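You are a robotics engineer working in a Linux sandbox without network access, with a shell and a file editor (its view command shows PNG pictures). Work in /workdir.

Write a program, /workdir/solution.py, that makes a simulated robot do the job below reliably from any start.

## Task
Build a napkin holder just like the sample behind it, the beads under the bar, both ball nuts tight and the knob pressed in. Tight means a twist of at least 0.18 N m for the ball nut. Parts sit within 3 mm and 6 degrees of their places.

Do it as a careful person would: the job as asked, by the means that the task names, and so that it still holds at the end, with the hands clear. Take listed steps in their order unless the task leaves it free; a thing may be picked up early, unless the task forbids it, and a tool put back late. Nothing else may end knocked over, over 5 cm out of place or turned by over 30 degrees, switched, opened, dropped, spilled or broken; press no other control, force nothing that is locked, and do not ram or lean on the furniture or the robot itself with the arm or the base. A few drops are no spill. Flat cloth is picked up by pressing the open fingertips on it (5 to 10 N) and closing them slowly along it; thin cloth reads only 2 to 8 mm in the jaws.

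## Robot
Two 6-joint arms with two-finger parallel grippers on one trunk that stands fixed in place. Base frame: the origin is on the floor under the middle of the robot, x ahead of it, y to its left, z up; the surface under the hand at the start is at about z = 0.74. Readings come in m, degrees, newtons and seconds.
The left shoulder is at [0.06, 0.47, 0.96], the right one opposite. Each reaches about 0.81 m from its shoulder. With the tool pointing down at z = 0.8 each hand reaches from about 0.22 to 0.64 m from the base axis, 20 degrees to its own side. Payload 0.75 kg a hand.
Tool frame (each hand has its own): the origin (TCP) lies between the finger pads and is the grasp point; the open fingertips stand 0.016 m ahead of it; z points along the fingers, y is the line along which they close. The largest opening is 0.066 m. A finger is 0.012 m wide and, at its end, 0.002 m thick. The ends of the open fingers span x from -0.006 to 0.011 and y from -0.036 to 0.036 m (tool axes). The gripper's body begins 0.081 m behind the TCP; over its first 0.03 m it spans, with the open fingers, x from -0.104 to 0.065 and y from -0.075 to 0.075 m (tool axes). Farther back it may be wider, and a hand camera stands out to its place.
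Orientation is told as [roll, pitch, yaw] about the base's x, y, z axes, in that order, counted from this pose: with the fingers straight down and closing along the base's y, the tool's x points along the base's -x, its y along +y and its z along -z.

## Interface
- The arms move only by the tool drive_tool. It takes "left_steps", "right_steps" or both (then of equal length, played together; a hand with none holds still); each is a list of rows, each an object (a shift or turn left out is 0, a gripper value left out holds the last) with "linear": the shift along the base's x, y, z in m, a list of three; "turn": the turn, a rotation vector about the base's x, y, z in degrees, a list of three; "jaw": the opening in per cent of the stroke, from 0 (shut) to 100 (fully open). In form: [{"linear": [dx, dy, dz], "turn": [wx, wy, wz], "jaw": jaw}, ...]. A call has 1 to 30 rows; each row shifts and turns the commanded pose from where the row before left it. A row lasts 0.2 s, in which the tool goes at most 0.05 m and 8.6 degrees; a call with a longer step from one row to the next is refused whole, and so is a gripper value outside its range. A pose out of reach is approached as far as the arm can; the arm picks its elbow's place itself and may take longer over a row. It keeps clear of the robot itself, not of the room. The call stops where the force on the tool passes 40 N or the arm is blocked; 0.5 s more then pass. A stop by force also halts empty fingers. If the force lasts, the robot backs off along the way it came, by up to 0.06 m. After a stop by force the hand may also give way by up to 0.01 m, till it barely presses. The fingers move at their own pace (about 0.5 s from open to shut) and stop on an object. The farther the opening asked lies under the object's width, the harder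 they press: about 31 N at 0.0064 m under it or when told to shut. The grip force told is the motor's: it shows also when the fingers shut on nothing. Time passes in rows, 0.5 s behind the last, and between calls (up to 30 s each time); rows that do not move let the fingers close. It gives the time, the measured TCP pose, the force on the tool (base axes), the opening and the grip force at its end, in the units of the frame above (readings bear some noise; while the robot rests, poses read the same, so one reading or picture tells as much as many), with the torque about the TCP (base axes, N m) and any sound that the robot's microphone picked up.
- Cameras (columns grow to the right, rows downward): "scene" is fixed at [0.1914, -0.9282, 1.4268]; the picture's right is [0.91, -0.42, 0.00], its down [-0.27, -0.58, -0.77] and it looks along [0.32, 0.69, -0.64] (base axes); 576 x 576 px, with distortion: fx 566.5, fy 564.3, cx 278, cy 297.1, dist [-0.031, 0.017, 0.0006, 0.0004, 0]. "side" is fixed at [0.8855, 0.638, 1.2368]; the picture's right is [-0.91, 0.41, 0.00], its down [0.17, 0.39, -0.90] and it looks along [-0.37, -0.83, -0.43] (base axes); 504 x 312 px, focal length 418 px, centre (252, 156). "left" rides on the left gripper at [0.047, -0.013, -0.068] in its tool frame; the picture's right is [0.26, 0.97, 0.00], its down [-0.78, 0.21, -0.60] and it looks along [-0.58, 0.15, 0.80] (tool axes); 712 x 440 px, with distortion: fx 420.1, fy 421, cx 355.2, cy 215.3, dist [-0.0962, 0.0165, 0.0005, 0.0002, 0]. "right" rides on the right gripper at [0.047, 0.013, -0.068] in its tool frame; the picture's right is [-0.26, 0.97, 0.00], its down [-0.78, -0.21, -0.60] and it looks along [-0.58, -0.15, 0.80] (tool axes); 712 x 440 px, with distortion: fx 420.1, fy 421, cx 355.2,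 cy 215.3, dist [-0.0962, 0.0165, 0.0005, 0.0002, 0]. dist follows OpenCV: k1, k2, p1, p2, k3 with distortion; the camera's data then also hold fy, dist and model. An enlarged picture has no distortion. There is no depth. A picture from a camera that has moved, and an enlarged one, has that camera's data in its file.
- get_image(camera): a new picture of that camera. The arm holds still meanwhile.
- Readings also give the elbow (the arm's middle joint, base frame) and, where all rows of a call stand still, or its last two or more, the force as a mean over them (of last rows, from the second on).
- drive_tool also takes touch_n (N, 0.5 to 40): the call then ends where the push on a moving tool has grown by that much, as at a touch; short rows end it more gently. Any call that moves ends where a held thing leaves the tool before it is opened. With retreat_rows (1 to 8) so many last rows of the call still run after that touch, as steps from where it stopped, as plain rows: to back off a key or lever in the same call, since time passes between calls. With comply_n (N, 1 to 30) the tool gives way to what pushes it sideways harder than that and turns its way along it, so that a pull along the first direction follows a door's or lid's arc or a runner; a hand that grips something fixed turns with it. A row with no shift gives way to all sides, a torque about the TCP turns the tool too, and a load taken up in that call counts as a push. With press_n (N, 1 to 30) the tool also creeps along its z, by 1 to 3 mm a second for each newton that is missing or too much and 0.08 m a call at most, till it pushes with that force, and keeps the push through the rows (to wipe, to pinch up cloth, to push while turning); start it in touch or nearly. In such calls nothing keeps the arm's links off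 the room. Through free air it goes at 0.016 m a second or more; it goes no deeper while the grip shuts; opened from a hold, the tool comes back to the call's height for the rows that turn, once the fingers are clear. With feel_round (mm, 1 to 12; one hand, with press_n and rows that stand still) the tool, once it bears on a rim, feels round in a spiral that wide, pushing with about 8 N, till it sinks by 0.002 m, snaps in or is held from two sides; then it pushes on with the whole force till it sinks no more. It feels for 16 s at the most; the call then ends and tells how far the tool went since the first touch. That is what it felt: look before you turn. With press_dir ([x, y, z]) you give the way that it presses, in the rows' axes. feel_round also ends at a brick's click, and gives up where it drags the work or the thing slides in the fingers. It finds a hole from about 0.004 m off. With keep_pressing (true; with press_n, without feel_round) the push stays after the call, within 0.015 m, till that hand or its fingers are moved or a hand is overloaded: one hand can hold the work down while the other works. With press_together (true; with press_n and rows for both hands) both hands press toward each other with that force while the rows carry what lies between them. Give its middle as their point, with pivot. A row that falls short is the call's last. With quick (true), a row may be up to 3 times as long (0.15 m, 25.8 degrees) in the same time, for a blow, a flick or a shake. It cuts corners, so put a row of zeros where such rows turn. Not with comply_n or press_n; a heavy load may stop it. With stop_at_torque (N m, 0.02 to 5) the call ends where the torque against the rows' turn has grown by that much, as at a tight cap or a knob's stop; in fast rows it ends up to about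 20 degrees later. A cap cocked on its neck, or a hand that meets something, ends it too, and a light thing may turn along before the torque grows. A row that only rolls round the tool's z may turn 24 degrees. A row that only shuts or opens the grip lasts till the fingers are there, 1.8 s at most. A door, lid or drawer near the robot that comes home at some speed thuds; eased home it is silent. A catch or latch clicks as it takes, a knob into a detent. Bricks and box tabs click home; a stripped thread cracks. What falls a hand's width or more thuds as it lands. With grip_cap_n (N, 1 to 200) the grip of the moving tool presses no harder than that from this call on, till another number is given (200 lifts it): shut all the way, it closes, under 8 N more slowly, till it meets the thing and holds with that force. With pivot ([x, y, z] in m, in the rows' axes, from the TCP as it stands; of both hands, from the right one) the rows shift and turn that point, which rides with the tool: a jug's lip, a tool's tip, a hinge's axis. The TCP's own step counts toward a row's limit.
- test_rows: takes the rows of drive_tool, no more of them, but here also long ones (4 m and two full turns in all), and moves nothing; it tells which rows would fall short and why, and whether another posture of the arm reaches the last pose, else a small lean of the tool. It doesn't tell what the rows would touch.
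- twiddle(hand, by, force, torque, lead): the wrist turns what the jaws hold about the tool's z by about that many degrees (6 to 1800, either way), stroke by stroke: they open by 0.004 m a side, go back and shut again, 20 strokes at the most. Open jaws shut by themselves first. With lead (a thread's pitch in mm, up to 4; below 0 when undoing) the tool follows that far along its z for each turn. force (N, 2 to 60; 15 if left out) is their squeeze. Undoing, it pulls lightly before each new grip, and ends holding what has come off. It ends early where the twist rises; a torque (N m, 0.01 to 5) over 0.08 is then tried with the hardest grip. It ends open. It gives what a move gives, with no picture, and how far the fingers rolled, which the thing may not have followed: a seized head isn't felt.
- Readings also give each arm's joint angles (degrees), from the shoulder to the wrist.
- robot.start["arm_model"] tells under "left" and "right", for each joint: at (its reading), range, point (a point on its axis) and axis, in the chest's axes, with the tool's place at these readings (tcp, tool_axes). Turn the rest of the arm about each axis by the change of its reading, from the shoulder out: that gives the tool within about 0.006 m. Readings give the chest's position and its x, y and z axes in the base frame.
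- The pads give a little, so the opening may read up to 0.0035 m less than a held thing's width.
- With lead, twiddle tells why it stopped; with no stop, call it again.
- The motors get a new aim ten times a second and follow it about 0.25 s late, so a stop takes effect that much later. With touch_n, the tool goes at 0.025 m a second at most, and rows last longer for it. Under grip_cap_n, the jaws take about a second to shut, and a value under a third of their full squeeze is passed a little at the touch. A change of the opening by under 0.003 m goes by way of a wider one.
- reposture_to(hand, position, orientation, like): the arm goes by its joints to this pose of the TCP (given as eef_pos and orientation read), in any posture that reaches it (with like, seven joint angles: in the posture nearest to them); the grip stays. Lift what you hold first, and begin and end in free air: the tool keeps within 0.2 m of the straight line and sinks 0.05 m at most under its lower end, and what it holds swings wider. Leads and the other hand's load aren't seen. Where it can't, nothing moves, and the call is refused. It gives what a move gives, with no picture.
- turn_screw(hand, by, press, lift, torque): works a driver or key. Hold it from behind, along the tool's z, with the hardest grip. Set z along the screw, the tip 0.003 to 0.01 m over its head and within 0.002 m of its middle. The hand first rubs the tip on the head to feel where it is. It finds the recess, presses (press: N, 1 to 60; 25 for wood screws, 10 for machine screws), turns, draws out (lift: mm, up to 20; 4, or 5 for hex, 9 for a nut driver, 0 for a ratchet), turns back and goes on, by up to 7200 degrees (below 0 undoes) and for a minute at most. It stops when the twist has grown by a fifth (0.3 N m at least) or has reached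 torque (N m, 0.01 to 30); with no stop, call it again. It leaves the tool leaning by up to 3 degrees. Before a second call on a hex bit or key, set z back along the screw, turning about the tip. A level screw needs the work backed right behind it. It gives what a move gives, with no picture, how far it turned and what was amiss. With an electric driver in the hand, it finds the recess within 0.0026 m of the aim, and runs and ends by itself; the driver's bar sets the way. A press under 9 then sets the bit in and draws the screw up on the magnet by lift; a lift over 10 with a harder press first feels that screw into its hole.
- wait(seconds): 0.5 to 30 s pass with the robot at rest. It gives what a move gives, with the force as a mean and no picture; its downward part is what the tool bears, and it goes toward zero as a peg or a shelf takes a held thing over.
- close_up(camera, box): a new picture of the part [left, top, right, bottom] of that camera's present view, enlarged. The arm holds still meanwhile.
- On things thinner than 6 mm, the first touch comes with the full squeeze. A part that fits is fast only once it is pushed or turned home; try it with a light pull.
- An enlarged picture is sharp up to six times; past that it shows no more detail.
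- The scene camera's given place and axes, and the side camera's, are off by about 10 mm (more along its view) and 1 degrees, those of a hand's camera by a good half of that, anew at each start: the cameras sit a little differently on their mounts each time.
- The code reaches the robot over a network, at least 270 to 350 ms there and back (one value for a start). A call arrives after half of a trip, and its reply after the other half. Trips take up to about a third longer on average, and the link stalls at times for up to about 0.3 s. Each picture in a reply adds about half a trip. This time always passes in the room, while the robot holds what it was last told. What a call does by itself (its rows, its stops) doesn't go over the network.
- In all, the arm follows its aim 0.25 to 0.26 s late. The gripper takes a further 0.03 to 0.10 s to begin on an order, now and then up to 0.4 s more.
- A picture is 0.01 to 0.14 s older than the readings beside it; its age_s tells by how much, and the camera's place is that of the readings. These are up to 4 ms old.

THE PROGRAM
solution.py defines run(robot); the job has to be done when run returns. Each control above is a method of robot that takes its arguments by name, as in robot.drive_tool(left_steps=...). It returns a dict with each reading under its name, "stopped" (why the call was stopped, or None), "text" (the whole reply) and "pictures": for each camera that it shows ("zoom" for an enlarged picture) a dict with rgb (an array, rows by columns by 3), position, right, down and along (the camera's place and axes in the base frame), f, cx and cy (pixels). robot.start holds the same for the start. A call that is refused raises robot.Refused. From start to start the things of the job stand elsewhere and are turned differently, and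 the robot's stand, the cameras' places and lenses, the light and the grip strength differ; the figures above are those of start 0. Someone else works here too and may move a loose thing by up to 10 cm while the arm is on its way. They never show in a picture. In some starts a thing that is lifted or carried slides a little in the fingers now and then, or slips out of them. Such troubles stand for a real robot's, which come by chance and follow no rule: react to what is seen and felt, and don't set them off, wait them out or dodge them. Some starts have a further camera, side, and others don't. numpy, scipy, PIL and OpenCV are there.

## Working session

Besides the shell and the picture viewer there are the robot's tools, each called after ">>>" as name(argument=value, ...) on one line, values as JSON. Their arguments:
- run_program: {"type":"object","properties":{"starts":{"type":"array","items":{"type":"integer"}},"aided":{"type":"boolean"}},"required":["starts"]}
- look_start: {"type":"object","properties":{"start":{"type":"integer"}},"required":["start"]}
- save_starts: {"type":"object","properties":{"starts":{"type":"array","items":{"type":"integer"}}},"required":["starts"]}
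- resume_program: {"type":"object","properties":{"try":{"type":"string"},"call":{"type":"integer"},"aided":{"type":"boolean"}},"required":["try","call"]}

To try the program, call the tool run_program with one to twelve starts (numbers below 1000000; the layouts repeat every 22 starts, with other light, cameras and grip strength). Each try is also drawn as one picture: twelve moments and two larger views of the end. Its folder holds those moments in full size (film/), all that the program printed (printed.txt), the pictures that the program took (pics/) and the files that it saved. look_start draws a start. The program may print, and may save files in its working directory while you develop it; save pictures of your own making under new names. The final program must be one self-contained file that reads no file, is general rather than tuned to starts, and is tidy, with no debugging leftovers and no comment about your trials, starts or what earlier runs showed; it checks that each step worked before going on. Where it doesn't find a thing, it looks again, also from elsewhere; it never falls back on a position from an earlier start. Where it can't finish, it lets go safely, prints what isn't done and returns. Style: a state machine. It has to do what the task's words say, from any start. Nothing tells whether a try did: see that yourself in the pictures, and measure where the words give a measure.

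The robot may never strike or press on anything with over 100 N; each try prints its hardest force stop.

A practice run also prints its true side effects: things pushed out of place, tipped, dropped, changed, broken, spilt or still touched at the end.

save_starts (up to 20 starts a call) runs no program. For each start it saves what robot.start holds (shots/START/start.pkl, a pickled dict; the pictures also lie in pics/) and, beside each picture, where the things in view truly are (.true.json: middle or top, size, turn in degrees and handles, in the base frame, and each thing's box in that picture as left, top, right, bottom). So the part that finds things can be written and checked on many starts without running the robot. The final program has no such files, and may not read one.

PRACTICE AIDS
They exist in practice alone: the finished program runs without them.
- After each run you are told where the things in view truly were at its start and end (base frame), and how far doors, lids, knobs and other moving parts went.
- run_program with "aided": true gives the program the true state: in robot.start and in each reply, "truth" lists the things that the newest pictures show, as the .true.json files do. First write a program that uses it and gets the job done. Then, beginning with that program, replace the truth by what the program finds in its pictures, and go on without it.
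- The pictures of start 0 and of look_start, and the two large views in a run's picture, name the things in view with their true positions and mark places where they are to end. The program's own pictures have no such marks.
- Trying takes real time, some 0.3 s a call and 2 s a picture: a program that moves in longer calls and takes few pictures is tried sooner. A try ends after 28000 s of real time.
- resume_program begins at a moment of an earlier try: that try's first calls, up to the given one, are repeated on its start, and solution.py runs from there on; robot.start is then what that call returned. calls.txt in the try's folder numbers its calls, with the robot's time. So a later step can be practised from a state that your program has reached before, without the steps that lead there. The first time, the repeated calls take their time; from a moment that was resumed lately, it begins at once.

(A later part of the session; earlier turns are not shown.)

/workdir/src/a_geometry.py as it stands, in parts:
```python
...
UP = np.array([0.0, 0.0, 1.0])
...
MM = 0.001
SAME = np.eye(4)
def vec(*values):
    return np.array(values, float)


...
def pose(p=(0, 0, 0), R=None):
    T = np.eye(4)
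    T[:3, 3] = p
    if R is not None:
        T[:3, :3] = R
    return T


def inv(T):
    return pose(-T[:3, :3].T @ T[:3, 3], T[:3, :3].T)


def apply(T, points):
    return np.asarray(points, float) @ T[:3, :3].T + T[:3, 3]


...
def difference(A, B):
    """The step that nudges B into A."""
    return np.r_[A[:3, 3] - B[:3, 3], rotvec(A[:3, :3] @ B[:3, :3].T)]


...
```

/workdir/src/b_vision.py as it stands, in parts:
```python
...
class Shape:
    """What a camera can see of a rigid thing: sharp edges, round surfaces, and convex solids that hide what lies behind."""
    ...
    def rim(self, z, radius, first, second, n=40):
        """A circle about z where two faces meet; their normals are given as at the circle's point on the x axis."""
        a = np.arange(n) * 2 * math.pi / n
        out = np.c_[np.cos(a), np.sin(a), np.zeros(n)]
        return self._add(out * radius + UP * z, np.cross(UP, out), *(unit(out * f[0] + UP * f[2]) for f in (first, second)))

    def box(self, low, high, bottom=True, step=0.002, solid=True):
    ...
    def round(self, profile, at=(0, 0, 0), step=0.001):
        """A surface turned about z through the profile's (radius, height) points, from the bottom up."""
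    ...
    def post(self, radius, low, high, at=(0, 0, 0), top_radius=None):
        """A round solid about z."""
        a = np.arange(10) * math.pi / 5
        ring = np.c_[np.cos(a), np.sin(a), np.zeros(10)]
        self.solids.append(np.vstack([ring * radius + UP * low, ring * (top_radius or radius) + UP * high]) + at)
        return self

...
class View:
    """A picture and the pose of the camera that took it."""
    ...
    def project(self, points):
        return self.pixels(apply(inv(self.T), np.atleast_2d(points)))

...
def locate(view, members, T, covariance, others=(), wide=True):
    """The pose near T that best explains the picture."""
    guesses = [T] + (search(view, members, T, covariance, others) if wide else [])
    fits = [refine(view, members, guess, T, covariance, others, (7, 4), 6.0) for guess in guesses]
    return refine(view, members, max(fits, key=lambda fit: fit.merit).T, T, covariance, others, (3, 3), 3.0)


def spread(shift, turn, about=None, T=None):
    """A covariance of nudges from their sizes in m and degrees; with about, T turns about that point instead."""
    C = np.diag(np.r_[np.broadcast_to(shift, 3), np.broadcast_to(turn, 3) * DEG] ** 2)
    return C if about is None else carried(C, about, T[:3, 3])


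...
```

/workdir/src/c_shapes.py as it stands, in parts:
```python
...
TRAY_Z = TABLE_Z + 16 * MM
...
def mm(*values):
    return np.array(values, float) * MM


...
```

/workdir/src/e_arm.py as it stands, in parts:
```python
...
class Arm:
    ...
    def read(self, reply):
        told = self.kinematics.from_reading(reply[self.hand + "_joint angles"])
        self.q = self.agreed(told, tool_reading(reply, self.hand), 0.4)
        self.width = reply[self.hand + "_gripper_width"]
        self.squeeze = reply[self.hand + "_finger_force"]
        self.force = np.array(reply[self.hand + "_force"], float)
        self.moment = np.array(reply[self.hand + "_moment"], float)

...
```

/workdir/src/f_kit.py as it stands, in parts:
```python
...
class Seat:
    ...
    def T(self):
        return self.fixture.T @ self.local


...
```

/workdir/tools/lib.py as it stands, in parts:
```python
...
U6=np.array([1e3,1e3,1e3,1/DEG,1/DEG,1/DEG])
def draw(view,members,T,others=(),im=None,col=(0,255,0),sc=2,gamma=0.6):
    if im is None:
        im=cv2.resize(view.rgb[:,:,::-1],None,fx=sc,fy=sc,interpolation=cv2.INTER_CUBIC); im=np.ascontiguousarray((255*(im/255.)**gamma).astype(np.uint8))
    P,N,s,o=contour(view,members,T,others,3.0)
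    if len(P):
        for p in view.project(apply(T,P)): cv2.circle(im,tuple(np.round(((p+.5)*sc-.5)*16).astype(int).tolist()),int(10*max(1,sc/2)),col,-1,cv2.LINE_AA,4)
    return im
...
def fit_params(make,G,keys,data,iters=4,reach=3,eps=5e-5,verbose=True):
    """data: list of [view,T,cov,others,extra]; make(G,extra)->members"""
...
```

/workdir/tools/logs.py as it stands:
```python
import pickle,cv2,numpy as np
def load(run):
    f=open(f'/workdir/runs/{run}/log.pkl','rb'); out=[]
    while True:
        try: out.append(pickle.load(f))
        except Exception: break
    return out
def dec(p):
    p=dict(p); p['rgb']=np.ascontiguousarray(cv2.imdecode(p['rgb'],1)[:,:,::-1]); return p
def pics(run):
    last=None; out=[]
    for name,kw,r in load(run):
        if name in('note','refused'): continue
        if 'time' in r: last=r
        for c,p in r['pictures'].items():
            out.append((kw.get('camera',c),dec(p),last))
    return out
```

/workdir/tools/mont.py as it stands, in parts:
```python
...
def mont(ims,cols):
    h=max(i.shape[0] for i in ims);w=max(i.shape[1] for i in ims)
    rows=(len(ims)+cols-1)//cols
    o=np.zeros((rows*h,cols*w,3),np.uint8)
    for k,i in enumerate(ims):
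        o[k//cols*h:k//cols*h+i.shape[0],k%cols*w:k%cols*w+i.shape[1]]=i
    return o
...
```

```bash
cd /workdir; sed -n 1,175p src/b_vision.py
```

```text
# ---------------------------------------------------------------- shapes


def box_corners(low, high):
    return np.array([[x, y, z] for x in (low[0], high[0]) for y in (low[1], high[1]) for z in (low[2], high[2])], float)


class Shape:
    """What a camera can see of a rigid thing: sharp edges, round surfaces, and convex solids that hide what lies behind."""

    def __init__(self):
        self.edges = np.zeros((0, 4, 3))      # point, tangent, and the normals of the two faces that meet there
        self.darker = np.zeros((0, 3))        # the side on which an edge is known to be the darker
        self.rounds = []                      # (axis position, rows of radius, height, radial and axial normal)
        self.balls = []                       # (centre, radius, lowest z, highest z)
        self.solids = []                      # corner points of convex pieces
        self._planes = self._radius = None

    def _add(self, points, tangents, first, second, darker=0.0):
        rows = np.stack([np.broadcast_to(a, points.shape) for a in (points, tangents, first, second)], 1)
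        self.edges = np.concatenate([self.edges, rows])
        self.darker = np.concatenate([self.darker, np.broadcast_to(darker, points.shape)])
        return self

    def line(self, a, b, first, second, step=0.002, darker=0.0):
        a, b = np.asarray(a, float), np.asarray(b, float)
        n = max(2, int(norm(b - a) / step))
        return self._add(a + np.outer((np.arange(n) + 0.5) / n, b - a), unit(b - a), first, second, darker)

    def circle(self, centre, radius, facing=1, hole=False, dark=True, n=20):
        a = np.arange(n) * 2 * math.pi / n
        out = np.c_[np.cos(a), np.sin(a), np.zeros(n)]
        return self._add(centre + out * radius, np.cross(UP, out), UP * facing, UP * facing if hole else out,
                         -out if hole and dark else 0.0)

    def rim(self, z, radius, first, second, n=40):
        """A circle about z where two faces meet; their normals are given as at the circle's point on the x axis."""
        a = np.arange(n) * 2 * math.pi / n
        out = np.c_[np.cos(a), np.sin(a), np.zeros(n)]
        return self._add(out * radius + UP * z, np.cross(UP, out), *(unit(out * f[0] + UP * f[2]) for f in (first, second)))

    def box(self, low, high, bottom=True, step=0.002, solid=True):
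        ends = np.array([low, high], float)
        axes = np.eye(3)
        for k in range(3):
            i, j = (k + 1) % 3, (k + 2) % 3
            for si in (0, 1):
                for sj in (0, 1):
                    a, b = ends.copy()
                    a[i] = b[i] = ends[si, i]
                    a[j] = b[j] = ends[sj, j]
                    if bottom or k == 2 or a[2] > ends[0, 2]:
                        self.line(a, b, axes[i] * (2 * si - 1), axes[j] * (2 * sj - 1), step)
        if solid:
            self.solids.append(box_corners(low, high))
        return self

    def round(self, profile, at=(0, 0, 0), step=0.001):
        """A surface turned about z through the profile's (radius, height) points, from the bottom up."""
        profile = np.array(profile, float)
        for a, b in zip(profile, profile[1:]):
            n = max(1, int(norm(b - a) / step))
            outward = unit(vec(b[1] - a[1], a[0] - b[0]))
            rows = np.c_[a + np.outer((np.arange(n) + 0.5) / n, b - a), np.tile(outward, (n, 1))]
            if self.rounds and np.array_equal(self.rounds[-1][0], at):
                rows = np.vstack([self.rounds.pop()[1], rows])
            self.rounds.append((np.array(at, float), rows))
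        return self

    def ball(self, centre, radius, low=-1.0, high=1.0):
        self.balls.append((np.array(centre, float), radius, low, high))
        return self

    def post(self, radius, low, high, at=(0, 0, 0), top_radius=None):
        """A round solid about z."""
        a = np.arange(10) * math.pi / 5
        ring = np.c_[np.cos(a), np.sin(a), np.zeros(10)]
        self.solids.append(np.vstack([ring * radius + UP * low, ring * (top_radius or radius) + UP * high]) + at)
        return self

    def radius(self):
        if self._radius is None:
            self._radius = np.linalg.norm(np.vstack(self.solids or [np.zeros(3)]), axis=1).max()
        return self._radius

    def planes(self):
        if self._planes is None:
            self._planes = [np.unique(np.round(ConvexHull(s).equations, 6), axis=0) for s in self.solids]
        return self._planes

    def outline(self, eye):
        """Points on the contours seen from eye, the normals across them, and whether the darker side is known."""
        P, tangent, first, second = self.edges.transpose(1, 0, 2)
        look = unit(eye - P)
        front = np.maximum((first * look).sum(1), (second * look).sum(1)) > 0.08
        across = unit(np.cross(tangent, look))
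        across *= np.where((across * (first + second)).sum(1) < 0, -1, 1)[:, None]
        points, normals, signs = [P[front]], [across[front]], [-np.sign((across * self.darker).sum(1))[front]]
        for at, rows in self.rounds:
            e = eye - at
            r, z, nr, nz = rows.T
            c = (nr * r + nz * (z - e[2])) / (nr * norm(e[:2]) + 1e-9)
            seen = np.abs(c) < 1
            for side in (-1, 1):
                a = math.atan2(e[1], e[0]) + side * np.arccos(c[seen])
                out = np.c_[np.cos(a), np.sin(a), np.zeros(len(a))]
                points.append(at + out * r[seen, None] + np.outer(z[seen], UP))
                normals.append(out * nr[seen, None] + np.outer(nz[seen], UP))
        for centre, radius, low, high in self.balls:
            d = eye - centre
            u = unit(np.cross(d, vec(0.31, 0.53, 0.79)))
            a = np.arange(64) * math.pi / 32
            s = radius / norm(d)
            out = (np.outer(np.cos(a), u) + np.outer(np.sin(a), np.cross(unit(d), u))) * math.sqrt(max(0, 1 - s * s)) + unit(d) * s
            on = centre + out * radius
            keep = (on[:, 2] > low) & (on[:, 2] < high)
            points.append(on[keep])
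            normals.append(out[keep])
        points, normals = np.vstack(points), np.vstack(normals)
        return points, normals, np.r_[signs[0], np.zeros(len(points) - len(signs[0]))]

    def hides(self, eye, points, margin, clear=0.0015):
        """Which points are out of eye's sight behind the solids, these grown by margin."""
        hidden = np.zeros(len(points), bool)
        rays = points - eye
        length = np.linalg.norm(rays, axis=1)
        for corners, planes in zip(self.solids, self.planes()):
            centre = corners.mean(0) - eye
            near = np.flatnonzero(centre @ centre - (rays @ centre / length) ** 2
                                  < (np.linalg.norm(corners - eye - centre, axis=1).max() + abs(margin)) ** 2)
            if not len(near):
                continue
            rate = rays[near] @ planes[:, :3].T
            rate[np.abs(rate) < 1e-12] = 1e-12
            t = (margin - planes[:, 3] - planes[:, :3] @ eye) / rate
            enter = np.where(rate < 0, t, -np.inf).max(1)
            leave = np.where(rate > 0, t, np.inf).min(1)
            hidden[near] |= (enter < leave) & (leave > 0) & (enter < 1 - (clear + 2 * max(margin, 0)) / length[near])
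        return hidden


# ---------------------------------------------------------------- pictures

TRUST = 0.15    # neighbouring contour points share their errors, so each counts as this much of a measurement


class View:
    """A picture and the pose of the camera that took it."""

    def __init__(self, picture):
        self.rgb = np.ascontiguousarray(picture["rgb"])
        self.height, self.width = self.rgb.shape[:2]
        self.f = vec(picture["f"], picture.get("fy") or picture["f"])
        self.centre = vec(picture["cx"], picture["cy"])
        self.dist = np.array(picture["dist"] if picture.get("dist") is not None else np.zeros(5), float)
        u, _, vt = np.linalg.svd(np.c_[picture["right"], picture["down"], picture["along"]])
        self.T = pose(picture["position"], u @ vt)
        self.blind = np.zeros((self.height, self.width), bool)
        self.marks, self._maps, self._hues = [], {}, None

    def smooth(self):
        return cv2.GaussianBlur(self.rgb.astype(np.float32), (0, 0), 0.7)

    def pixels(self, local):
        """Where points given in the camera's axes fall in the picture."""
        xy = local[:, :2] / np.maximum(local[:, 2:], 1e-3)
        if self.dist.any():
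            k1, k2, p1, p2, k3 = self.dist
            x, y = xy.T
            r2 = np.minimum(x * x + y * y, 2.0)
            xy = xy * (1 + r2 * (k1 + r2 * (k2 + r2 * k3)))[:, None] + np.c_[
                2 * p1 * x * y + p2 * (r2 + 2 * x * x), p1 * (r2 + 2 * y * y) + 2 * p2 * x * y]
```

>>> run_program(starts=[4,7])

```text
start 4: the program ran to its end; ended at 96 s after 51 calls; force stops 0; side effects: nh knob is still touched; picture: runs/024_start4/film.png
truly, at the start (base frame, m): holder base middle [0.402, -0.208, 0.796], turned -70.0 degrees; teal bead middle [0.341, 0.209, 0.762], turned 22.0 degrees; teal bead middle [0.34, 0.133, 0.762], turned -90.0 degrees; teal weight bar middle [0.572, -0.477, 0.762], turned -92.0 degrees; name plate middle [0.555, 0.105, 0.774], turned -90.0 degrees; dark spindle middle [0.485, 0.189, 0.786], turned -90.0 degrees; dark spindle middle [0.485, 0.021, 0.786], turned -90.0 degrees; dark spindle middle [0.415, 0.133, 0.786], turned -90.0 degrees; dark spindle middle [0.415, 0.077, 0.786], turned -90.0 degrees; pale spindle middle [0.485, 0.133, 0.786], turned -90.0 degrees; pale spindle middle [0.485, 0.077, 0.786], turned -90.0 degrees; pale spindle middle [0.415, 0.189, 0.786], turned -90.0 degrees; pale spindle middle [0.415, 0.021, 0.786], turned -90.0 degrees; top rail middle [0.465, -0.423, 0.762], turned 120.0 degrees; top rail middle [0.349, -0.636, 0.746], turned -31.0 degrees; brass collar middle [0.255, 0.191, 0.748], turned 43.0 degrees
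truly, at the end (base frame, m): holder base middle [0.402, -0.208, 0.796], turned -70.0 degrees; teal bead middle [0.341, 0.209, 0.762], turned 22.0 degrees; teal bead middle [0.34, 0.133, 0.762], turned -90.0 degrees; teal weight bar middle [0.572, -0.477, 0.762], turned -92.0 degrees; name plate middle [0.555, 0.105, 0.774], turned -90.0 degrees; dark spindle middle [0.485, 0.189, 0.786], turned -90.0 degrees; dark spindle middle [0.485, 0.021, 0.786], turned -90.0 degrees; dark spindle middle [0.415, 0.133, 0.786], turned -90.0 degrees; dark spindle middle [0.415, 0.077, 0.786], turned -90.0 degrees; pale spindle middle [0.485, 0.133, 0.786], turned -90.0 degrees; pale spindle middle [0.485, 0.077, 0.786], turned -90.0 degrees; pale spindle middle [0.415, 0.189, 0.786], turned -90.0 degrees; pale spindle middle [0.415, 0.021, 0.786], turned -90.0 degrees; top rail middle [0.465, -0.423, 0.762], turned 120.0 degrees; top rail middle [0.349, -0.636, 0.746], turned -31.0 degrees; brass collar middle [0.255, 0.191, 0.748], turned 43.0 degrees

start 7: the program crashed; ended at 161 s after 87 calls; force stops 0; side effects: none; picture: runs/024_start7/film.png
truly, at the start (base frame, m): holder base middle [0.39, -0.135, 0.796], turned -156.0 degrees; teal bead middle [0.351, 0.183, 0.762], turned -76.0 degrees; teal bead middle [0.344, 0.148, 0.762], turned -87.0 degrees; teal weight bar middle [0.581, -0.421, 0.762], turned -98.0 degrees; name plate middle [0.561, 0.13, 0.774], turned -87.0 degrees; dark spindle middle [0.486, 0.211, 0.786], turned -87.0 degrees; dark spindle middle [0.495, 0.043, 0.786], turned -87.0 degrees; dark spindle middle [0.419, 0.151, 0.786], turned -87.0 degrees; dark spindle middle [0.422, 0.095, 0.786], turned -87.0 degrees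; pale spindle middle [0.489, 0.155, 0.786], turned -87.0 degrees; pale spindle middle [0.492, 0.099, 0.786], turned -87.0 degrees; pale spindle middle [0.417, 0.207, 0.786], turned -87.0 degrees; pale spindle middle [0.425, 0.039, 0.786], turned -87.0 degrees; top rail middle [0.639, -0.497, 0.746], turned 80.0 degrees; top rail middle [0.413, -0.551, 0.746], turned -11.0 degrees; brass collar middle [0.305, 0.085, 0.76], turned 96.0 degrees
truly, at the end (base frame, m): holder base middle [0.39, -0.135, 0.796], turned -156.0 degrees; teal bead middle [0.351, 0.183, 0.762], turned -76.0 degrees; teal bead middle [0.344, 0.148, 0.762], turned -87.0 degrees; teal weight bar middle [0.581, -0.421, 0.762], turned -98.0 degrees; name plate middle [0.561, 0.13, 0.774], turned -87.0 degrees; dark spindle middle [0.486, 0.211, 0.786], turned -87.0 degrees; dark spindle middle [0.495, 0.043, 0.786], turned -87.0 degrees; dark spindle middle [0.419, 0.151, 0.786], turned -87.0 degrees; dark spindle middle [0.422, 0.095, 0.786], turned -87.0 degrees; pale spindle middle [0.489, 0.155, 0.786], turned -87.0 degrees; pale spindle middle [0.492, 0.099, 0.786], turned -87.0 degrees; pale spindle middle [0.417, 0.207, 0.786], turned -87.0 degrees; pale spindle middle [0.425, 0.039, 0.786], turned -87.0 degrees; top rail middle [0.639, -0.497, 0.746], turned 80.0 degrees; top rail middle [0.413, -0.551, 0.746], turned -11.0 degrees; brass collar middle [0.305, 0.085, 0.76], turned 96.0 degrees
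-1 is not a number from 0 to 440
  return _methods._mean(a, axis=axis, dtype=dtype,
  ret = ret.dtype.type(ret / rcount)
a knob is not where it was
Traceback (most recent call last):
  File "solution.py", line 2859, in run
    job.run(dev_start(job))  #dbg
    ~~~~~~~^^^^^^^^^^^^^^^^
  File "solution.py", line 2591, in run
    state = state()
  File "solution.py", line 3031, in choose
    job.eyes.check_hold(view, arm)
    ~~~~~~~~~~~~~~~~~~~^^^^^^^^^^^
  File "solution.py", line 1693, in check_hold
    turns_by = 0.02 if part.kind is NUT else (0.7, turn * (0.4 if part.kind is KNOB else 1), 0.7)
                       ^^^^^^^^^
AttributeError: 'NoneType' object has no attribute 'kind'
```

>>> save_starts(starts=[44,66,88,110,132,1001,1002,1003,1004,1005,1006,1007,1008,1009,1010,1011,1012,1013,1014,1015])

```text
shots/44: start.pkl, pics/000_scene.true.json, pics/000_right.true.json, pics/000_left.true.json, pics/000_side.true.json
shots/66: start.pkl, pics/000_scene.true.json, pics/000_right.true.json, pics/000_left.true.json, pics/000_side.true.json
shots/88: start.pkl, pics/000_scene.true.json, pics/000_right.true.json, pics/000_left.true.json, pics/000_side.true.json
shots/110: start.pkl, pics/000_scene.true.json, pics/000_right.true.json, pics/000_left.true.json, pics/000_side.true.json
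shots/132: start.pkl, pics/000_scene.true.json, pics/000_right.true.json, pics/000_left.true.json, pics/000_side.true.json
shots/1001: start.pkl, pics/000_scene.true.json, pics/000_right.true.json, pics/000_left.true.json, pics/000_side.true.json
shots/1002: start.pkl, pics/000_scene.true.json, pics/000_right.true.json, pics/000_left.true.json, pics/000_side.true.json
shots/1003: start.pkl, pics/000_scene.true.json, pics/000_right.true.json, pics/000_left.true.json, pics/000_side.true.json
shots/1004: start.pkl, pics/000_scene.true.json, pics/000_right.true.json, pics/000_left.true.json, pics/000_side.true.json
shots/1005: start.pkl, pics/000_scene.true.json, pics/000_right.true.json, pics/000_left.true.json, pics/000_side.true.json
shots/1006: start.pkl, pics/000_scene.true.json, pics/000_right.true.json, pics/000_left.true.json, pics/000_side.true.json
shots/1007: start.pkl, pics/000_scene.true.json, pics/000_right.true.json, pics/000_left.true.json, pics/000_side.true.json
shots/1008: start.pkl, pics/000_scene.true.json, pics/000_right.true.json, pics/000_left.true.json, pics/000_side.true.json
shots/1009: start.pkl, pics/000_scene.true.json, pics/000_right.true.json, pics/000_left.true.json, pics/000_side.true.json
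shots/1010: start.pkl, pics/000_scene.true.json, pics/000_right.true.json, pics/000_left.true.json, pics/000_side.true.json
shots/1011: start.pkl, pics/000_scene.true.json, pics/000_right.true.json, pics/000_left.true.json, pics/000_side.true.json
shots/1012: start.pkl, pics/000_scene.true.json, pics/000_right.true.json, pics/000_left.true.json, pics/000_side.true.json
shots/1013: start.pkl, pics/000_scene.true.json, pics/000_right.true.json, pics/000_left.true.json, pics/000_side.true.json
shots/1014: start.pkl, pics/000_scene.true.json, pics/000_right.true.json, pics/000_left.true.json, pics/000_side.true.json
shots/1015: start.pkl, pics/000_scene.true.json, pics/000_right.true.json, pics/000_left.true.json, pics/000_side.true.json
```

```bash
cd /workdir; python3 - <<'EOF'
import pickle,glob,os,numpy as np
for d in sorted(glob.glob('shots/*'),key=lambda d:int(os.path.basename(d)))[24:]:
    s=pickle.load(open(d+'/start.pkl','rb')); p=s['pictures']['scene']
    print(os.path.basename(d), np.round(p['position'],2), np.round(p['along'],2), round(p['f']), 'side' in s['pictures'], end=' | ')
EOF
echo; grep -n -A40 "STATE choose" runs/024_start4/out.txt | cut -c1-170; grep -v "look\|go \|stored" runs/024_start7/out.txt | cut -c1-170 | tail -60; ls runs/024_start4/pics | tail -12
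```

```text
44 [ 0.57 -0.53  1.83] [ 0.    0.26 -0.96] 516 True | 66 [ 0.73 -0.38  1.86] [-0.16  0.12 -0.98] 611 True | 88 [ 0.49 -0.51  2.19] [ 0.03  0.19 -0.98] 699 True | 110 [ 0.93 -0.83  1.57] [-0.38  0.6  -0.71] 611 True | 132 [ 0.44 -0.28  2.22] [ 0.06  0.04 -1.  ] 710 True | 1001 [ 0.73 -0.39  1.75] [-0.15  0.33 -0.93] 492 True | 1002 [0.57 0.06 1.84] [-0.01 -0.12 -0.99] 502 True | 1003 [ 0.44 -0.09  1.83] [ 0.14  0.03 -0.99] 596 True | 1004 [ 0.56 -0.33  1.82] [-0.04  0.21 -0.98] 521 True | 1005 [ 0.57 -0.22  1.79] [-0.08  0.16 -0.98] 565 True | 1006 [ 0.68 -0.53  1.79] [-0.2   0.37 -0.91] 536 True | 1007 [ 0.13 -0.3   2.09] [ 0.27  0.16 -0.95] 718 True | 1008 [-0.02 -0.18  2.11] [ 0.36  0.05 -0.93] 751 True | 1009 [ 0.42 -0.17  1.83] [ 0.11 -0.01 -0.99] 524 True | 1010 [ 0.44 -0.47  1.82] [ 0.02  0.23 -0.97] 500 True | 1011 [ 0.72 -0.51  1.78] [-0.22  0.37 -0.9 ] 528 True | 1012 [ 0.86 -0.38  2.19] [-0.19  0.08 -0.98] 762 True | 1013 [ 0.23 -0.21  1.78] [ 0.16  0.14 -0.98] 500 True | 1014 [ 0.97 -0.38  2.13] [-0.37  0.14 -0.92] 749 True | 1015 [ 0.53 -0.47  1.81] [ 0.03  0.29 -0.96] 576 True | 
48:[34] STATE choose t=56 cpu=13
49-[34] knob [ 0.37 -0.47  0.76] [-0.  0.  1.]
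50-[34] go right [ 0.26 -0.45  0.95] room 118 1 1
51-[36] look right base 0.83/89/1 tray 0.99/231/0
52-[36] refind knob 0.91 0.91/68 [-0.3   0.75 -0.04 -0.01 -0.38  0.  ]
53-[37] go right [ 0.3  -0.55  0.95] room 118 1 1
54-[39] look right base 0.91/490/1 rack 0.84/118/1 tray 1.00/199/0
55-[39] refind knob 0.91 0.91/68 [0.15 0.46 0.01 0.42 0.6  0.01]
56-[40] grasp 8
57-[40] go right [ 0.38 -0.5   0.83] room 39 1 1
58-[42] look right base 0.87/275/0
59-[42] refind knob 0.89 0.90/45 [-0.75  0.64 -0.1  -2.47  1.52  0.03]
60-[45]   settle 2 [ 0.64 -0.31  0.41] [ 0.04 -0.15  0.13]
61-[46] down [-3.01  0.95 -0.57  0.01  0.35  0.07] [-3.2  0.7  1.7]
62-[47] grip 20.0 33.0 [-2.6   0.89 -0.74  0.02  0.26  0.06] [-2.6  0.6  1.3]
63-[48] lift [-3.85  1.75 21.38  0.13  0.29 -0.  ] [ 3.2 -1.2 -2.8]
64-[50] look right base 0.97/190/0
65-[50] hold knob [(0.53, 88), (0.48, 87), (0.42, 84)] [-0.19 -1.84  0.49  2.11  0.43 -2.64]
[0] STATE survey t=0 cpu=1
[0] mount left 0.973 333
[1] mount right 0.924 330
[3] STATE calibrate t=9 cpu=7
[20] STATE take_stock t=53 cpu=8
[35] confirm base 0.95/339 [ 0.14  0.19 -0.94 -0.04 -0.1   0.  ]
[35] confirm rack 0.89/328 [ 0.11  0.73 -7.03  0.04 -0.03 -0.11]
[35] confirm tray 1.00/243 [-0.1  -0.87 -0.26 -0.1   0.12 -0.  ]
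[35] search bar (np.float64(0.98), array([ 583.95, -416.21,  761.95]), array([ 0., -0.,  1.]))
[35] search rail (np.float64(0.99), array([ 642.36, -492.18,  745.96]), array([ 0., -0.,  1.]))
[35] search rail (np.float64(0.97), array([ 416.57, -547.64,  746.06]), array([-0.  ,  0.01,  1.  ]))
[35] search knob (np.float64(0.94), array([ 382.26, -387.21,  756.  ]), array([-0.,  0.,  1.]))
[35] search ball nut (np.float64(1.0), array([ 391.41, -317.4 ,  768.51]), array([0., 0., 1.]))
[35] search ball nut (np.float64(1.0), array([ 371.33, -456.05,  768.52]), array([0., 0., 1.]))
[35] search bead (np.float64(0.83), array([352.47, 186.78, 762.04]), array([-0., -0.,  1.]))
[35] search bead (np.float64(0.74), array([346.11, 151.74, 762.  ]), array([ 0., -0.,  1.]))
[35] search collar (np.float64(0.9), array([307.33,  88.48, 760.03]), array([-0.,  0.,  1.]))
[35] search collar (np.float64(0.89), array([269.85, 215.27, 743.99]), array([-0.,  0.,  1.]))
[35] STATE choose t=60 cpu=12
[35] knob [ 0.38 -0.39  0.76] [-0.  0.  1.]
[37] refind knob 0.94 0.94/75 [-0.27  0.45 -0.08 -0.82 -1.1   0.01]
[40] refind knob 0.90 0.90/66 [-0.22  0.78  0.    0.84  0.4   0.02]
[41] grasp 8
[43] refind knob 0.84 0.85/41 [-0.54  0.44 -0.31 -2.13 -1.46 -0.07]
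[46]   settle 2 [ 0.76 -0.37  0.44] [-0.   -0.37 -0.2 ]
[47] down [-3.17  0.27 -1.58 -0.08  0.59  0.24] [-2.4  0.2  1.4]
[48] grip 20.5 20.8 [-2.86  0.77 -1.87  0.03  0.66  0.14] [-2.5 -0.6  3.7]
[49] lift [-2.41  0.61 18.7   0.    0.99  0.13] [ 4.2  0.1 -2.7]
[51] hold knob [(0.53, 89), (0.55, 77), (0.56, 90)] [-1.   -1.41  2.08  1.07 -1.34 -1.47]
[51] TROUBLE -1 is not a number from 0 to 440
[51] STATE recover t=104 cpu=13
[53] STATE choose t=109 cpu=13
[53] knob [ 0.29 -0.18  1.01] [-0.8  -0.02  0.6 ]
[55] refind knob 0.70 0.76/89 [ 0.06 -0.82  0.98 -2.92 -2.81  2.94]
[57]   ! right None {'heard': 'thud, thud'} [-0.4 -0.5 -3.8] w 65.6
[58] refind knob 0.04 0.10/72 [-0.84  1.59  0.03 -0.24 -0.    0.08]
[59] grasp 8
[61] refind knob 0.05 0.25/110 [ 5.84  0.03  0.15 -1.89 -1.13  1.35]
[61] TROUBLE a knob is not where it was
[61] STATE recover t=126 cpu=14
[61] STATE take_stock t=126 cpu=14
[76] confirm base 0.95/333 [ 0.57 -0.26 -0.95 -0.05 -0.09 -0.09]
[76] confirm rack 0.86/642 [ 0.15  0.83 -3.62  0.07  0.2   0.01]
[76] confirm tray 1.00/241 [-0.19 -0.7  -0.21 -0.09  0.1  -0.02]
[76] search knob (np.float64(0.77), array([ 569.12, -260.82,  739.99]), array([ 0., -0.,  1.]))
[76] STATE choose t=133 cpu=16
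[76] knob [ 0.57 -0.26  0.74] [ 0. -0.  1.]
[78] refind knob 0.52 0.54/66 [ 3.52  2.12  0.14 -1.93  0.37 -0.02]
[78]   other 0.62 0.62 0.62/59 [   1.34    0.91   22.88 -179.99    0.     -0.15]
[81] refind knob 0.55 0.57/58 [ 0.95 -1.53 -0.14  2.01  0.42 -0.03]
[81]   other 0.64 0.60 0.61/69 [  -0.53   -3.98  -23.09 -179.99   -0.23   -0.16]
[82] grasp 8
[84] refind knob 0.57 0.59/40 [-1.37 -2.72 -0.3  -0.85 -1.02 -0.09]
[84]   other 0.73 0.60 0.60/37 [  6.89  18.71   7.68  94.66 -32.1  -28.47]
046_zoom.json
046_zoom.png
048_right.json
048_right.png
049_zoom.json
049_zoom.png
052_right.json
052_right.png
063_right.json
063_right.png
064_zoom.json
064_zoom.png
```

```bash
cd /workdir; python3 - <<'EOF'
import cv2,numpy as np
ims=[cv2.imread('runs/024_start4/pics/%s.png'%n) for n in ('046_zoom','049_zoom','063_right','064_zoom')]
print([i.shape for i in ims])
ims=[cv2.resize((255*(i/255.)**0.7).astype(np.uint8),(712,440)) for i in ims]
cv2.imwrite('view/out.png',np.vstack([np.hstack(ims[:2]),np.hstack(ims[2:])]))
EOF
```

```text
[(443, 712, 3), (443, 712, 3), (440, 712, 3), (443, 712, 3)]
```

View /workdir/view/out.png

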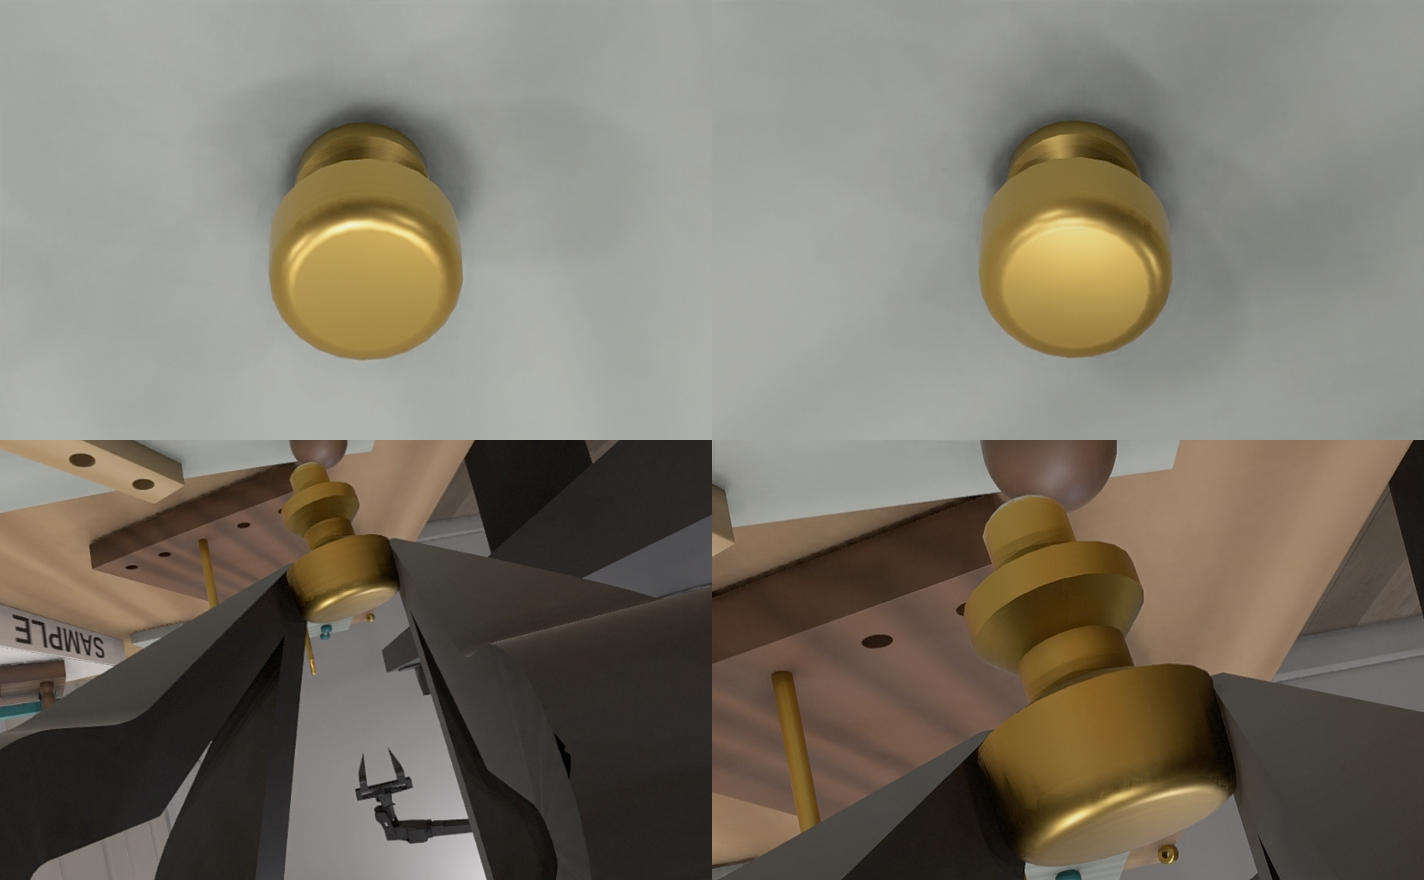

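```bash
cd /workdir/tools; cat > t_knob.py <<'EOF'
from lib import *
def mk(G,ex=None):
    g={k:v*1e3 for k,v in G.items()}
    s=Shape().round(mm((g['pr']-1,-g['pl']),(g['pr'],1-g['pl']),(g['pr'],0)))
    s.round(mm((g['fr'],0),(g['fr'],g['fh']),(g['nr'],g['n0']),(g['nr'],g['n1']),(g['hr'],g['h0']),(g['hr'],g['top']-2.5),(g['hr']-0.7,g['top']-0.7),(g['hr']-2.5,g['top'])),step=0.0005)
    o=vec(1,0,0)
    s.rim(0,G['fr'],-UP,o).rim(G['h0'],G['hr'],vec(g['h0']-g['n1'],0,g['nr']-g['hr']),o).rim(G['fh'],G['fr'],o,vec(1,0,1)).rim(G['n0'],G['nr'],o,o)
    s.rim(G['top']-0.7*MM,G['hr']-0.7*MM,vec(1,0,2),vec(2,0,1)) if ex=='rim' else 0
    s.rim((1-g['pl'])*MM,G['pr'],vec(1,0,-1),o)
    s.post(G['hr'],G['h0'],G['top']-1*MM).post(G['fr'],0,G['fh']).post(G['fr'],G['fh'],G['n0'],top_radius=G['nr']).post(G['nr'],G['n0'],G['h0'])
    return [(s,SAME)]
data=[]
for run,calls in (('024_start4',(36,37,39,40,42,50,51)),('024_start7',(37,38,40,41,43,51))):
    n=0; last=None
    for name,kw,r in load(run):
        if name not in('note','refused','start'):
            n+=1; cur=None
            if n in calls and r.get('pictures'):
                v=View(dec(list(r['pictures'].values())[0])); told=v.T.copy()
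                if name=='close_up': v.T=last['v'].T@inv(last['told'])@told; cur=dict(v=v,T=last['T'],held=last['held'],n=n)
                else: cur=last=dict(v=v,told=told,held=n>=50,n=n)
                data.append(cur)
        elif name=='note' and cur:
            if kw=='view': cur['v'].T=r[1]
            if kw=='part': cur['T']=r[1]
D=[]
for d in data:
    v=d['v']; T=d['T']
    if d['held']: cov=spread(0.003,3); oth=[]
    else: T=pose((*T[:2,3],TRAY_Z)); cov=spread((0.002,0.002,0.0003),0.3); oth=[(Shape().box(mm(-50,-50,-20),mm(50,50,0)),T,0.0)]
    D.append([v,T,cov,oth,None])
G={k:v*MM for k,v in dict(pr=3.5,pl=8,fr=8,fh=2.5,nr=4.5,n0=6,n1=9,hr=11,h0=12,top=21).items()}
for d in D: d[1]=locate(d[0],mk(G),d[1],d[2],d[3],True).T
for reach in (10,6,3): G=fit_params(mk,G,[k for k in G if k!='n1'],D,iters=4,reach=reach)
ims=[]
for d,e in zip(D,data):
    v=d[0]; zoom=v.f[0]>600; sc=1 if zoom else 4
    im=draw(v,mk(G),d[1],d[3],sc=sc); u=(v.project(apply(d[1],mm(0,0,8)))[0]*sc).astype(int); h=220 if zoom or e['held'] else 110
    if e['held'] and not zoom: h=400
    im=cv2.copyMakeBorder(im,h,h,h,h,0)[u[1]:u[1]+2*h,u[0]:u[0]+2*h]; ims.append(cv2.resize(im,(330,330)))
    print(e['n'],difference(d[1],e['T'])*U6)
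cv2.imwrite('/workdir/view/out.png',mont(ims,5))
EOF
python3 t_knob.py
```

```text
sup 0.835 pr=3.65 pl=8.09 fr=7.89 fh=2.58 nr=4.63 n0=5.74 hr=10.80 h0=12.10 top=21.88
sup 0.887 pr=3.66 pl=8.16 fr=7.81 fh=2.61 nr=4.70 n0=5.51 hr=10.69 h0=12.14 top=22.61
sup 0.888 pr=3.67 pl=8.20 fr=7.86 fh=2.61 nr=4.74 n0=5.49 hr=10.74 h0=12.16 top=22.59
sup 0.896 pr=3.70 pl=8.16 fr=7.87 fh=2.65 nr=4.75 n0=5.52 hr=10.74 h0=12.22 top=22.58
sup 0.895 pr=3.73 pl=8.18 fr=7.89 fh=2.65 nr=4.80 n0=5.53 hr=10.78 h0=12.30 top=22.58
sup 0.893 pr=3.72 pl=8.07 fr=7.87 fh=2.81 nr=4.81 n0=5.72 hr=10.78 h0=12.54 top=22.74
36 [-0.31  0.07  0.01 -0.09  0.62 -0.  ]
37 [-0.21  0.39  0.79  0.16  1.11 -0.  ]
39 [-0.24 -0.39  0.02 -0.76 -0.18 -0.01]
40 [-0.46 -0.11  0.72 -1.07  0.26 -0.  ]Traceback (most recent call last):
  File "/workdir/tools/t_knob.py", line 40, in <module>
    im=cv2.copyMakeBorder(im,h,h,h,h,0)[u[1]:u[1]+2*h,u[0]:u[0]+2*h]; ims.append(cv2.resize(im,(330,330)))
                                                                                 ~~~~~~~~~~^^^^^^^^^^^^^^
cv2.error: OpenCV(4.12.0) /io/opencv/modules/imgproc/src/resize.cpp:4208: error: (-215:Assertion failed) !ssize.empty() in function 'resize'
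```

View /workdir/view/out.png

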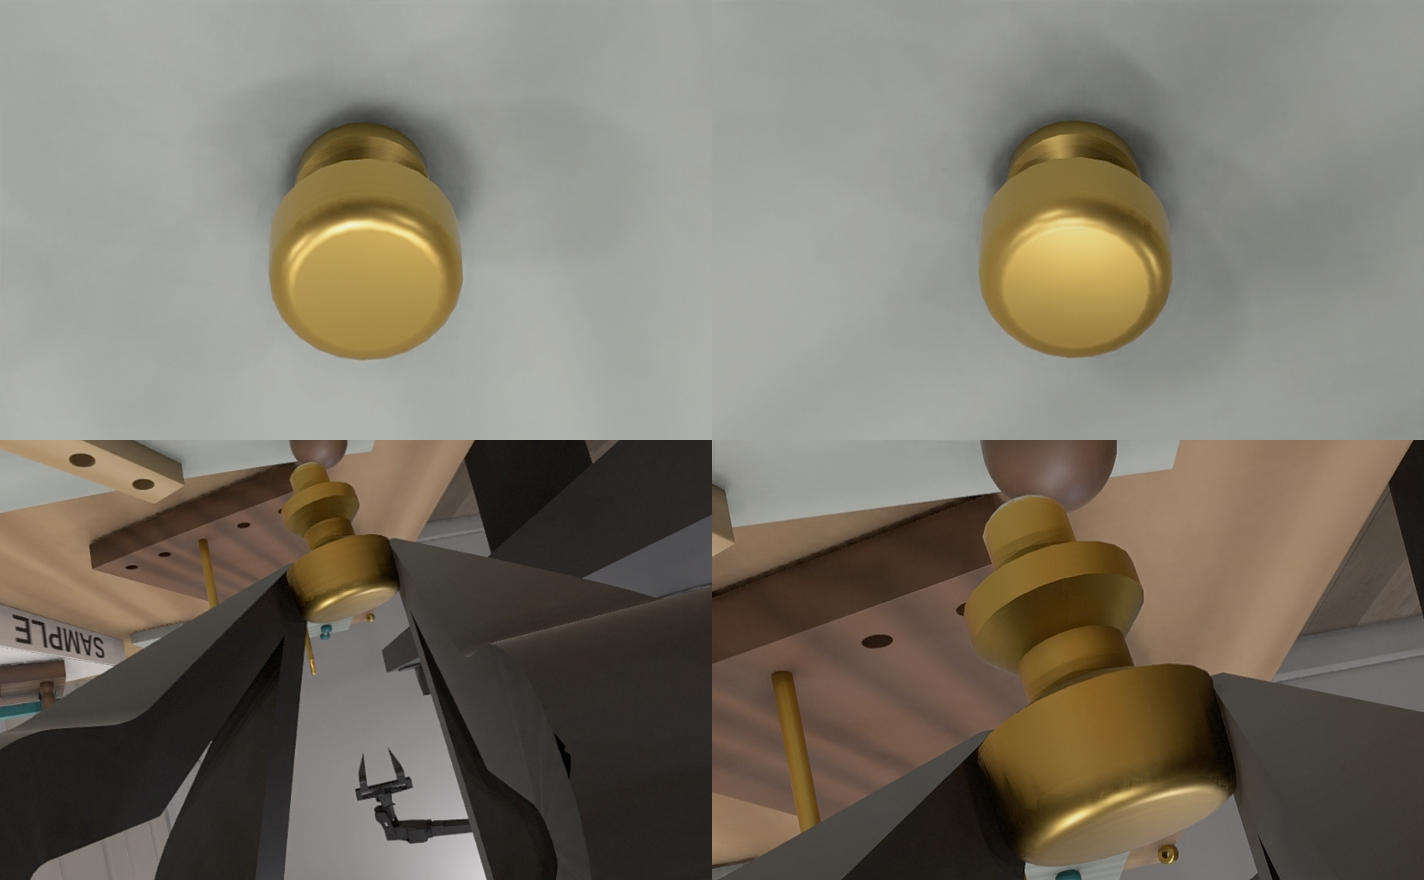

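```bash
cd /workdir/tools; python3 - <<'EOF'
s=open('t_knob.py').read()
s=s.replace("h=220 if zoom","u=np.clip(u,0,(im.shape[1],im.shape[0])); h=220 if zoom").replace("for reach in (10,6,3)","print([(e['n'],d[0].project(d[1][:3,3]).round()) for d,e in zip(D,data)])\nfor reach in (10,6,3)")
open('t_knob.py','w').write(s)
EOF
python3 t_knob.py
```

```text
[(36, array([[355., 128.]])), (37, array([[362., 182.]])), (39, array([[355., 136.]])), (40, array([[361., 180.]])), (42, array([[334., -29.]])), (50, array([[318.,  64.]])), (51, array([[335., 155.]])), (37, array([[356., 133.]])), (38, array([[358., 173.]])), (40, array([[355., 133.]])), (41, array([[364., 180.]])), (43, array([[352., -34.]])), (51, array([[351.,  60.]]))]
sup 0.835 pr=3.65 pl=8.09 fr=7.89 fh=2.58 nr=4.63 n0=5.74 hr=10.80 h0=12.10 top=21.88
sup 0.887 pr=3.66 pl=8.16 fr=7.81 fh=2.61 nr=4.70 n0=5.51 hr=10.69 h0=12.14 top=22.61
sup 0.888 pr=3.67 pl=8.20 fr=7.86 fh=2.61 nr=4.74 n0=5.49 hr=10.74 h0=12.16 top=22.59
sup 0.896 pr=3.70 pl=8.16 fr=7.87 fh=2.65 nr=4.75 n0=5.52 hr=10.74 h0=12.22 top=22.58
sup 0.895 pr=3.73 pl=8.18 fr=7.89 fh=2.65 nr=4.80 n0=5.53 hr=10.78 h0=12.30 top=22.58
sup 0.893 pr=3.72 pl=8.07 fr=7.87 fh=2.81 nr=4.81 n0=5.72 hr=10.78 h0=12.54 top=22.74
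36 [-0.31  0.07  0.01 -0.09  0.62 -0.  ]
37 [-0.21  0.39  0.79  0.16  1.11 -0.  ]
39 [-0.24 -0.39  0.02 -0.76 -0.18 -0.01]
40 [-0.46 -0.11  0.72 -1.07  0.26 -0.  ]
42 [ 0.59 -0.47  0.67  2.08 -1.7  -0.03]
50 [ 0.93 -2.9   1.94  1.12 -4.1   5.07]
51 [ 1.01 -2.79  2.1   1.42 -4.63  0.33]
37 [-0.28  0.1  -0.03  0.5   1.33 -0.01]
38 [-0.85  0.72  1.64  1.22  1.94 -0.01]
40 [-0.23 -0.37  0.01 -0.4   0.53 -0.02]
41 [-0.45  0.01  0.51 -0.63  1.08 -0.02]
43 [-0.06 -0.48  0.79  2.07  2.26  0.04]
51 [ 2.76 -4.23  3.23  3.11 -4.71  5.29]
```

View /workdir/view/out.png

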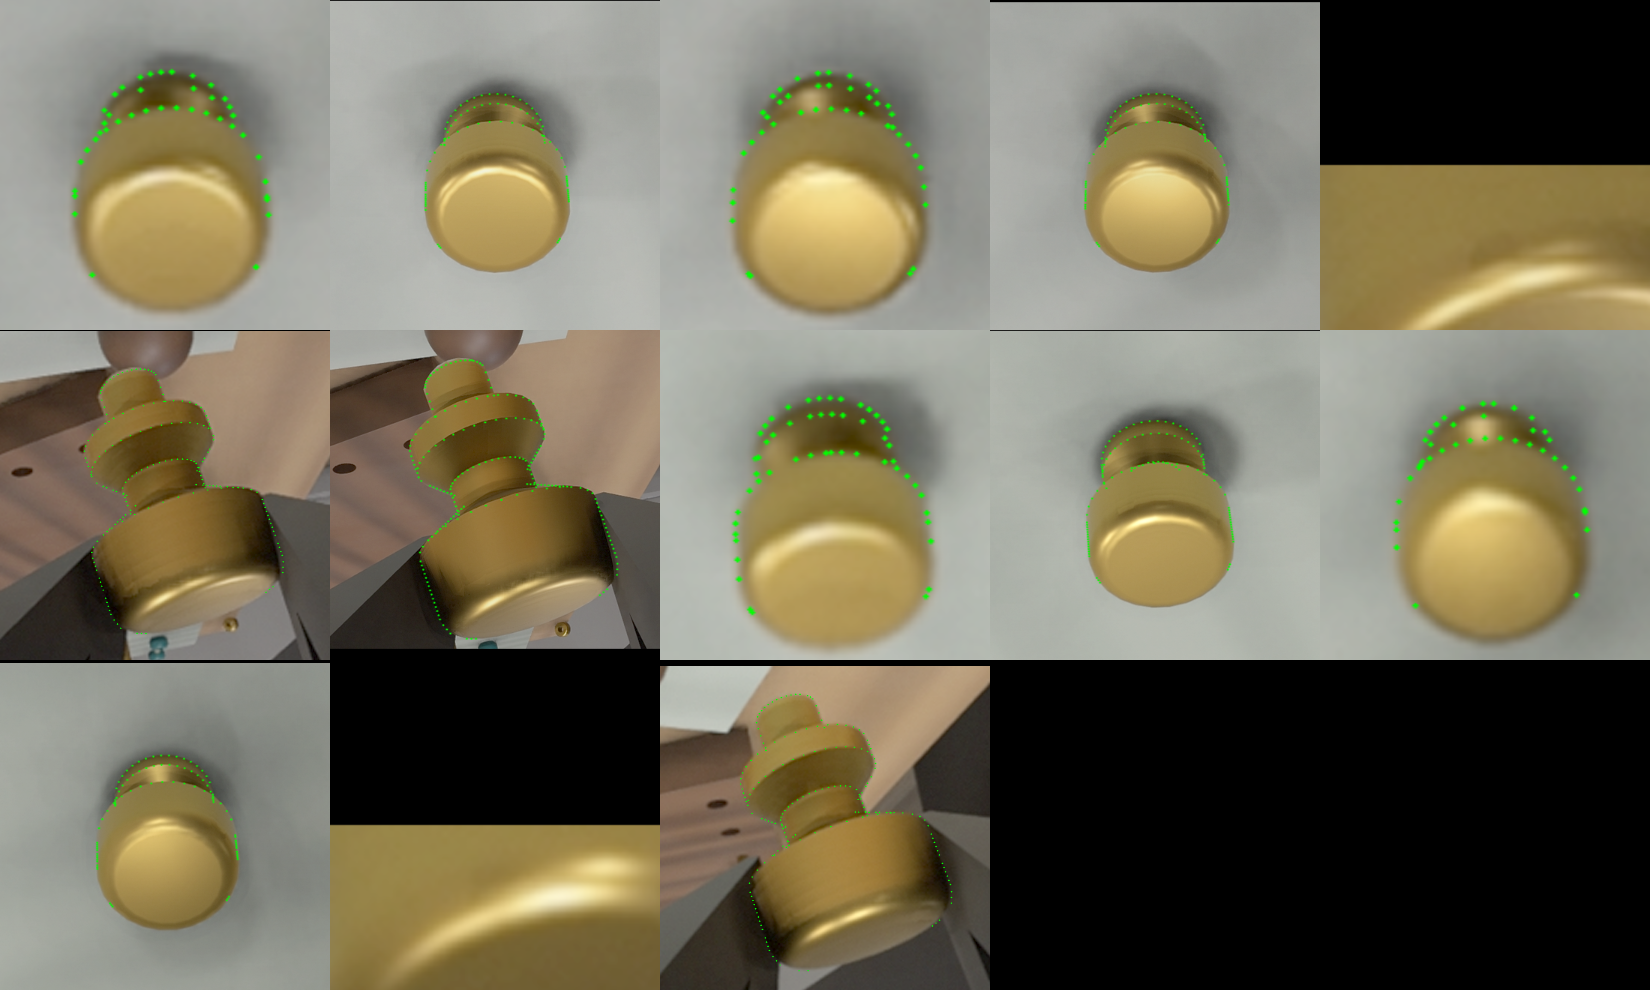

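```bash
cd /workdir/tools; python3 - <<'EOF'
s=open('t_knob.py').read()
s=s.replace("(g['hr'],g['top']-2.5),(g['hr']-0.7,g['top']-0.7),(g['hr']-2.5,g['top'])),step=0.0005)",
 "*[(g['hr']-g['rc']+g['rc']*math.cos(a),g['top']-g['rc']+g['rc']*math.sin(a)) for a in np.linspace(0,1.4,30)]),step=0.0007)")
s=s.replace("G['top']-1*MM)","G['top']-1.5*MM)").replace("h0=12,top=21)","h0=12,top=22,rc=2)").replace("k!='n1'","k not in('n1','hr')").replace("hr=11,","hr=10.9,")
s=s.replace("(36,37,39,40,42,50,51)","(36,37,39,40,50,51)").replace("(37,38,40,41,43,51)","(37,38,40,41,51)").replace("cov=spread(0.003,3)","cov=spread(0.002,1.5)")
open('t_knob.py','w').write(s)
EOF
python3 t_knob.py | tail -14
```

```text
sup 0.893 pr=3.75 pl=8.24 fr=7.97 fh=2.72 nr=4.77 n0=5.60 h0=12.48 top=23.16 rc=3.68
sup 0.885 pr=3.77 pl=8.16 fr=7.95 fh=2.79 nr=4.80 n0=5.70 h0=12.60 top=23.15 rc=3.54
sup 0.889 pr=3.78 pl=8.09 fr=7.94 fh=2.90 nr=4.87 n0=5.86 h0=12.81 top=23.20 rc=3.41
36 [-0.29  0.04 -0.01 -0.14  0.55 -0.  ]
37 [ 0.31  0.28 -0.14  0.14  0.85 -0.  ]
39 [-0.21 -0.32  0.   -0.8  -0.27 -0.01]
40 [-0.17  0.21 -0.01 -0.84  0.08 -0.  ]
50 [ 0.84 -1.93  1.43  1.95 -4.13  1.29]
51 [ 0.93 -1.8   1.51  1.69 -4.52  0.24]
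37 [-0.25  0.08 -0.05  0.42  1.18 -0.01]
38 [ 0.    0.3   0.52  1.    1.56 -0.01]
40 [-0.2  -0.2  -0.01 -0.29  0.53 -0.02]
41 [-0.24  0.4  -0.28 -0.46  0.93 -0.02]
51 [ 2.3  -3.21  2.6   3.65 -4.45  1.46]
```

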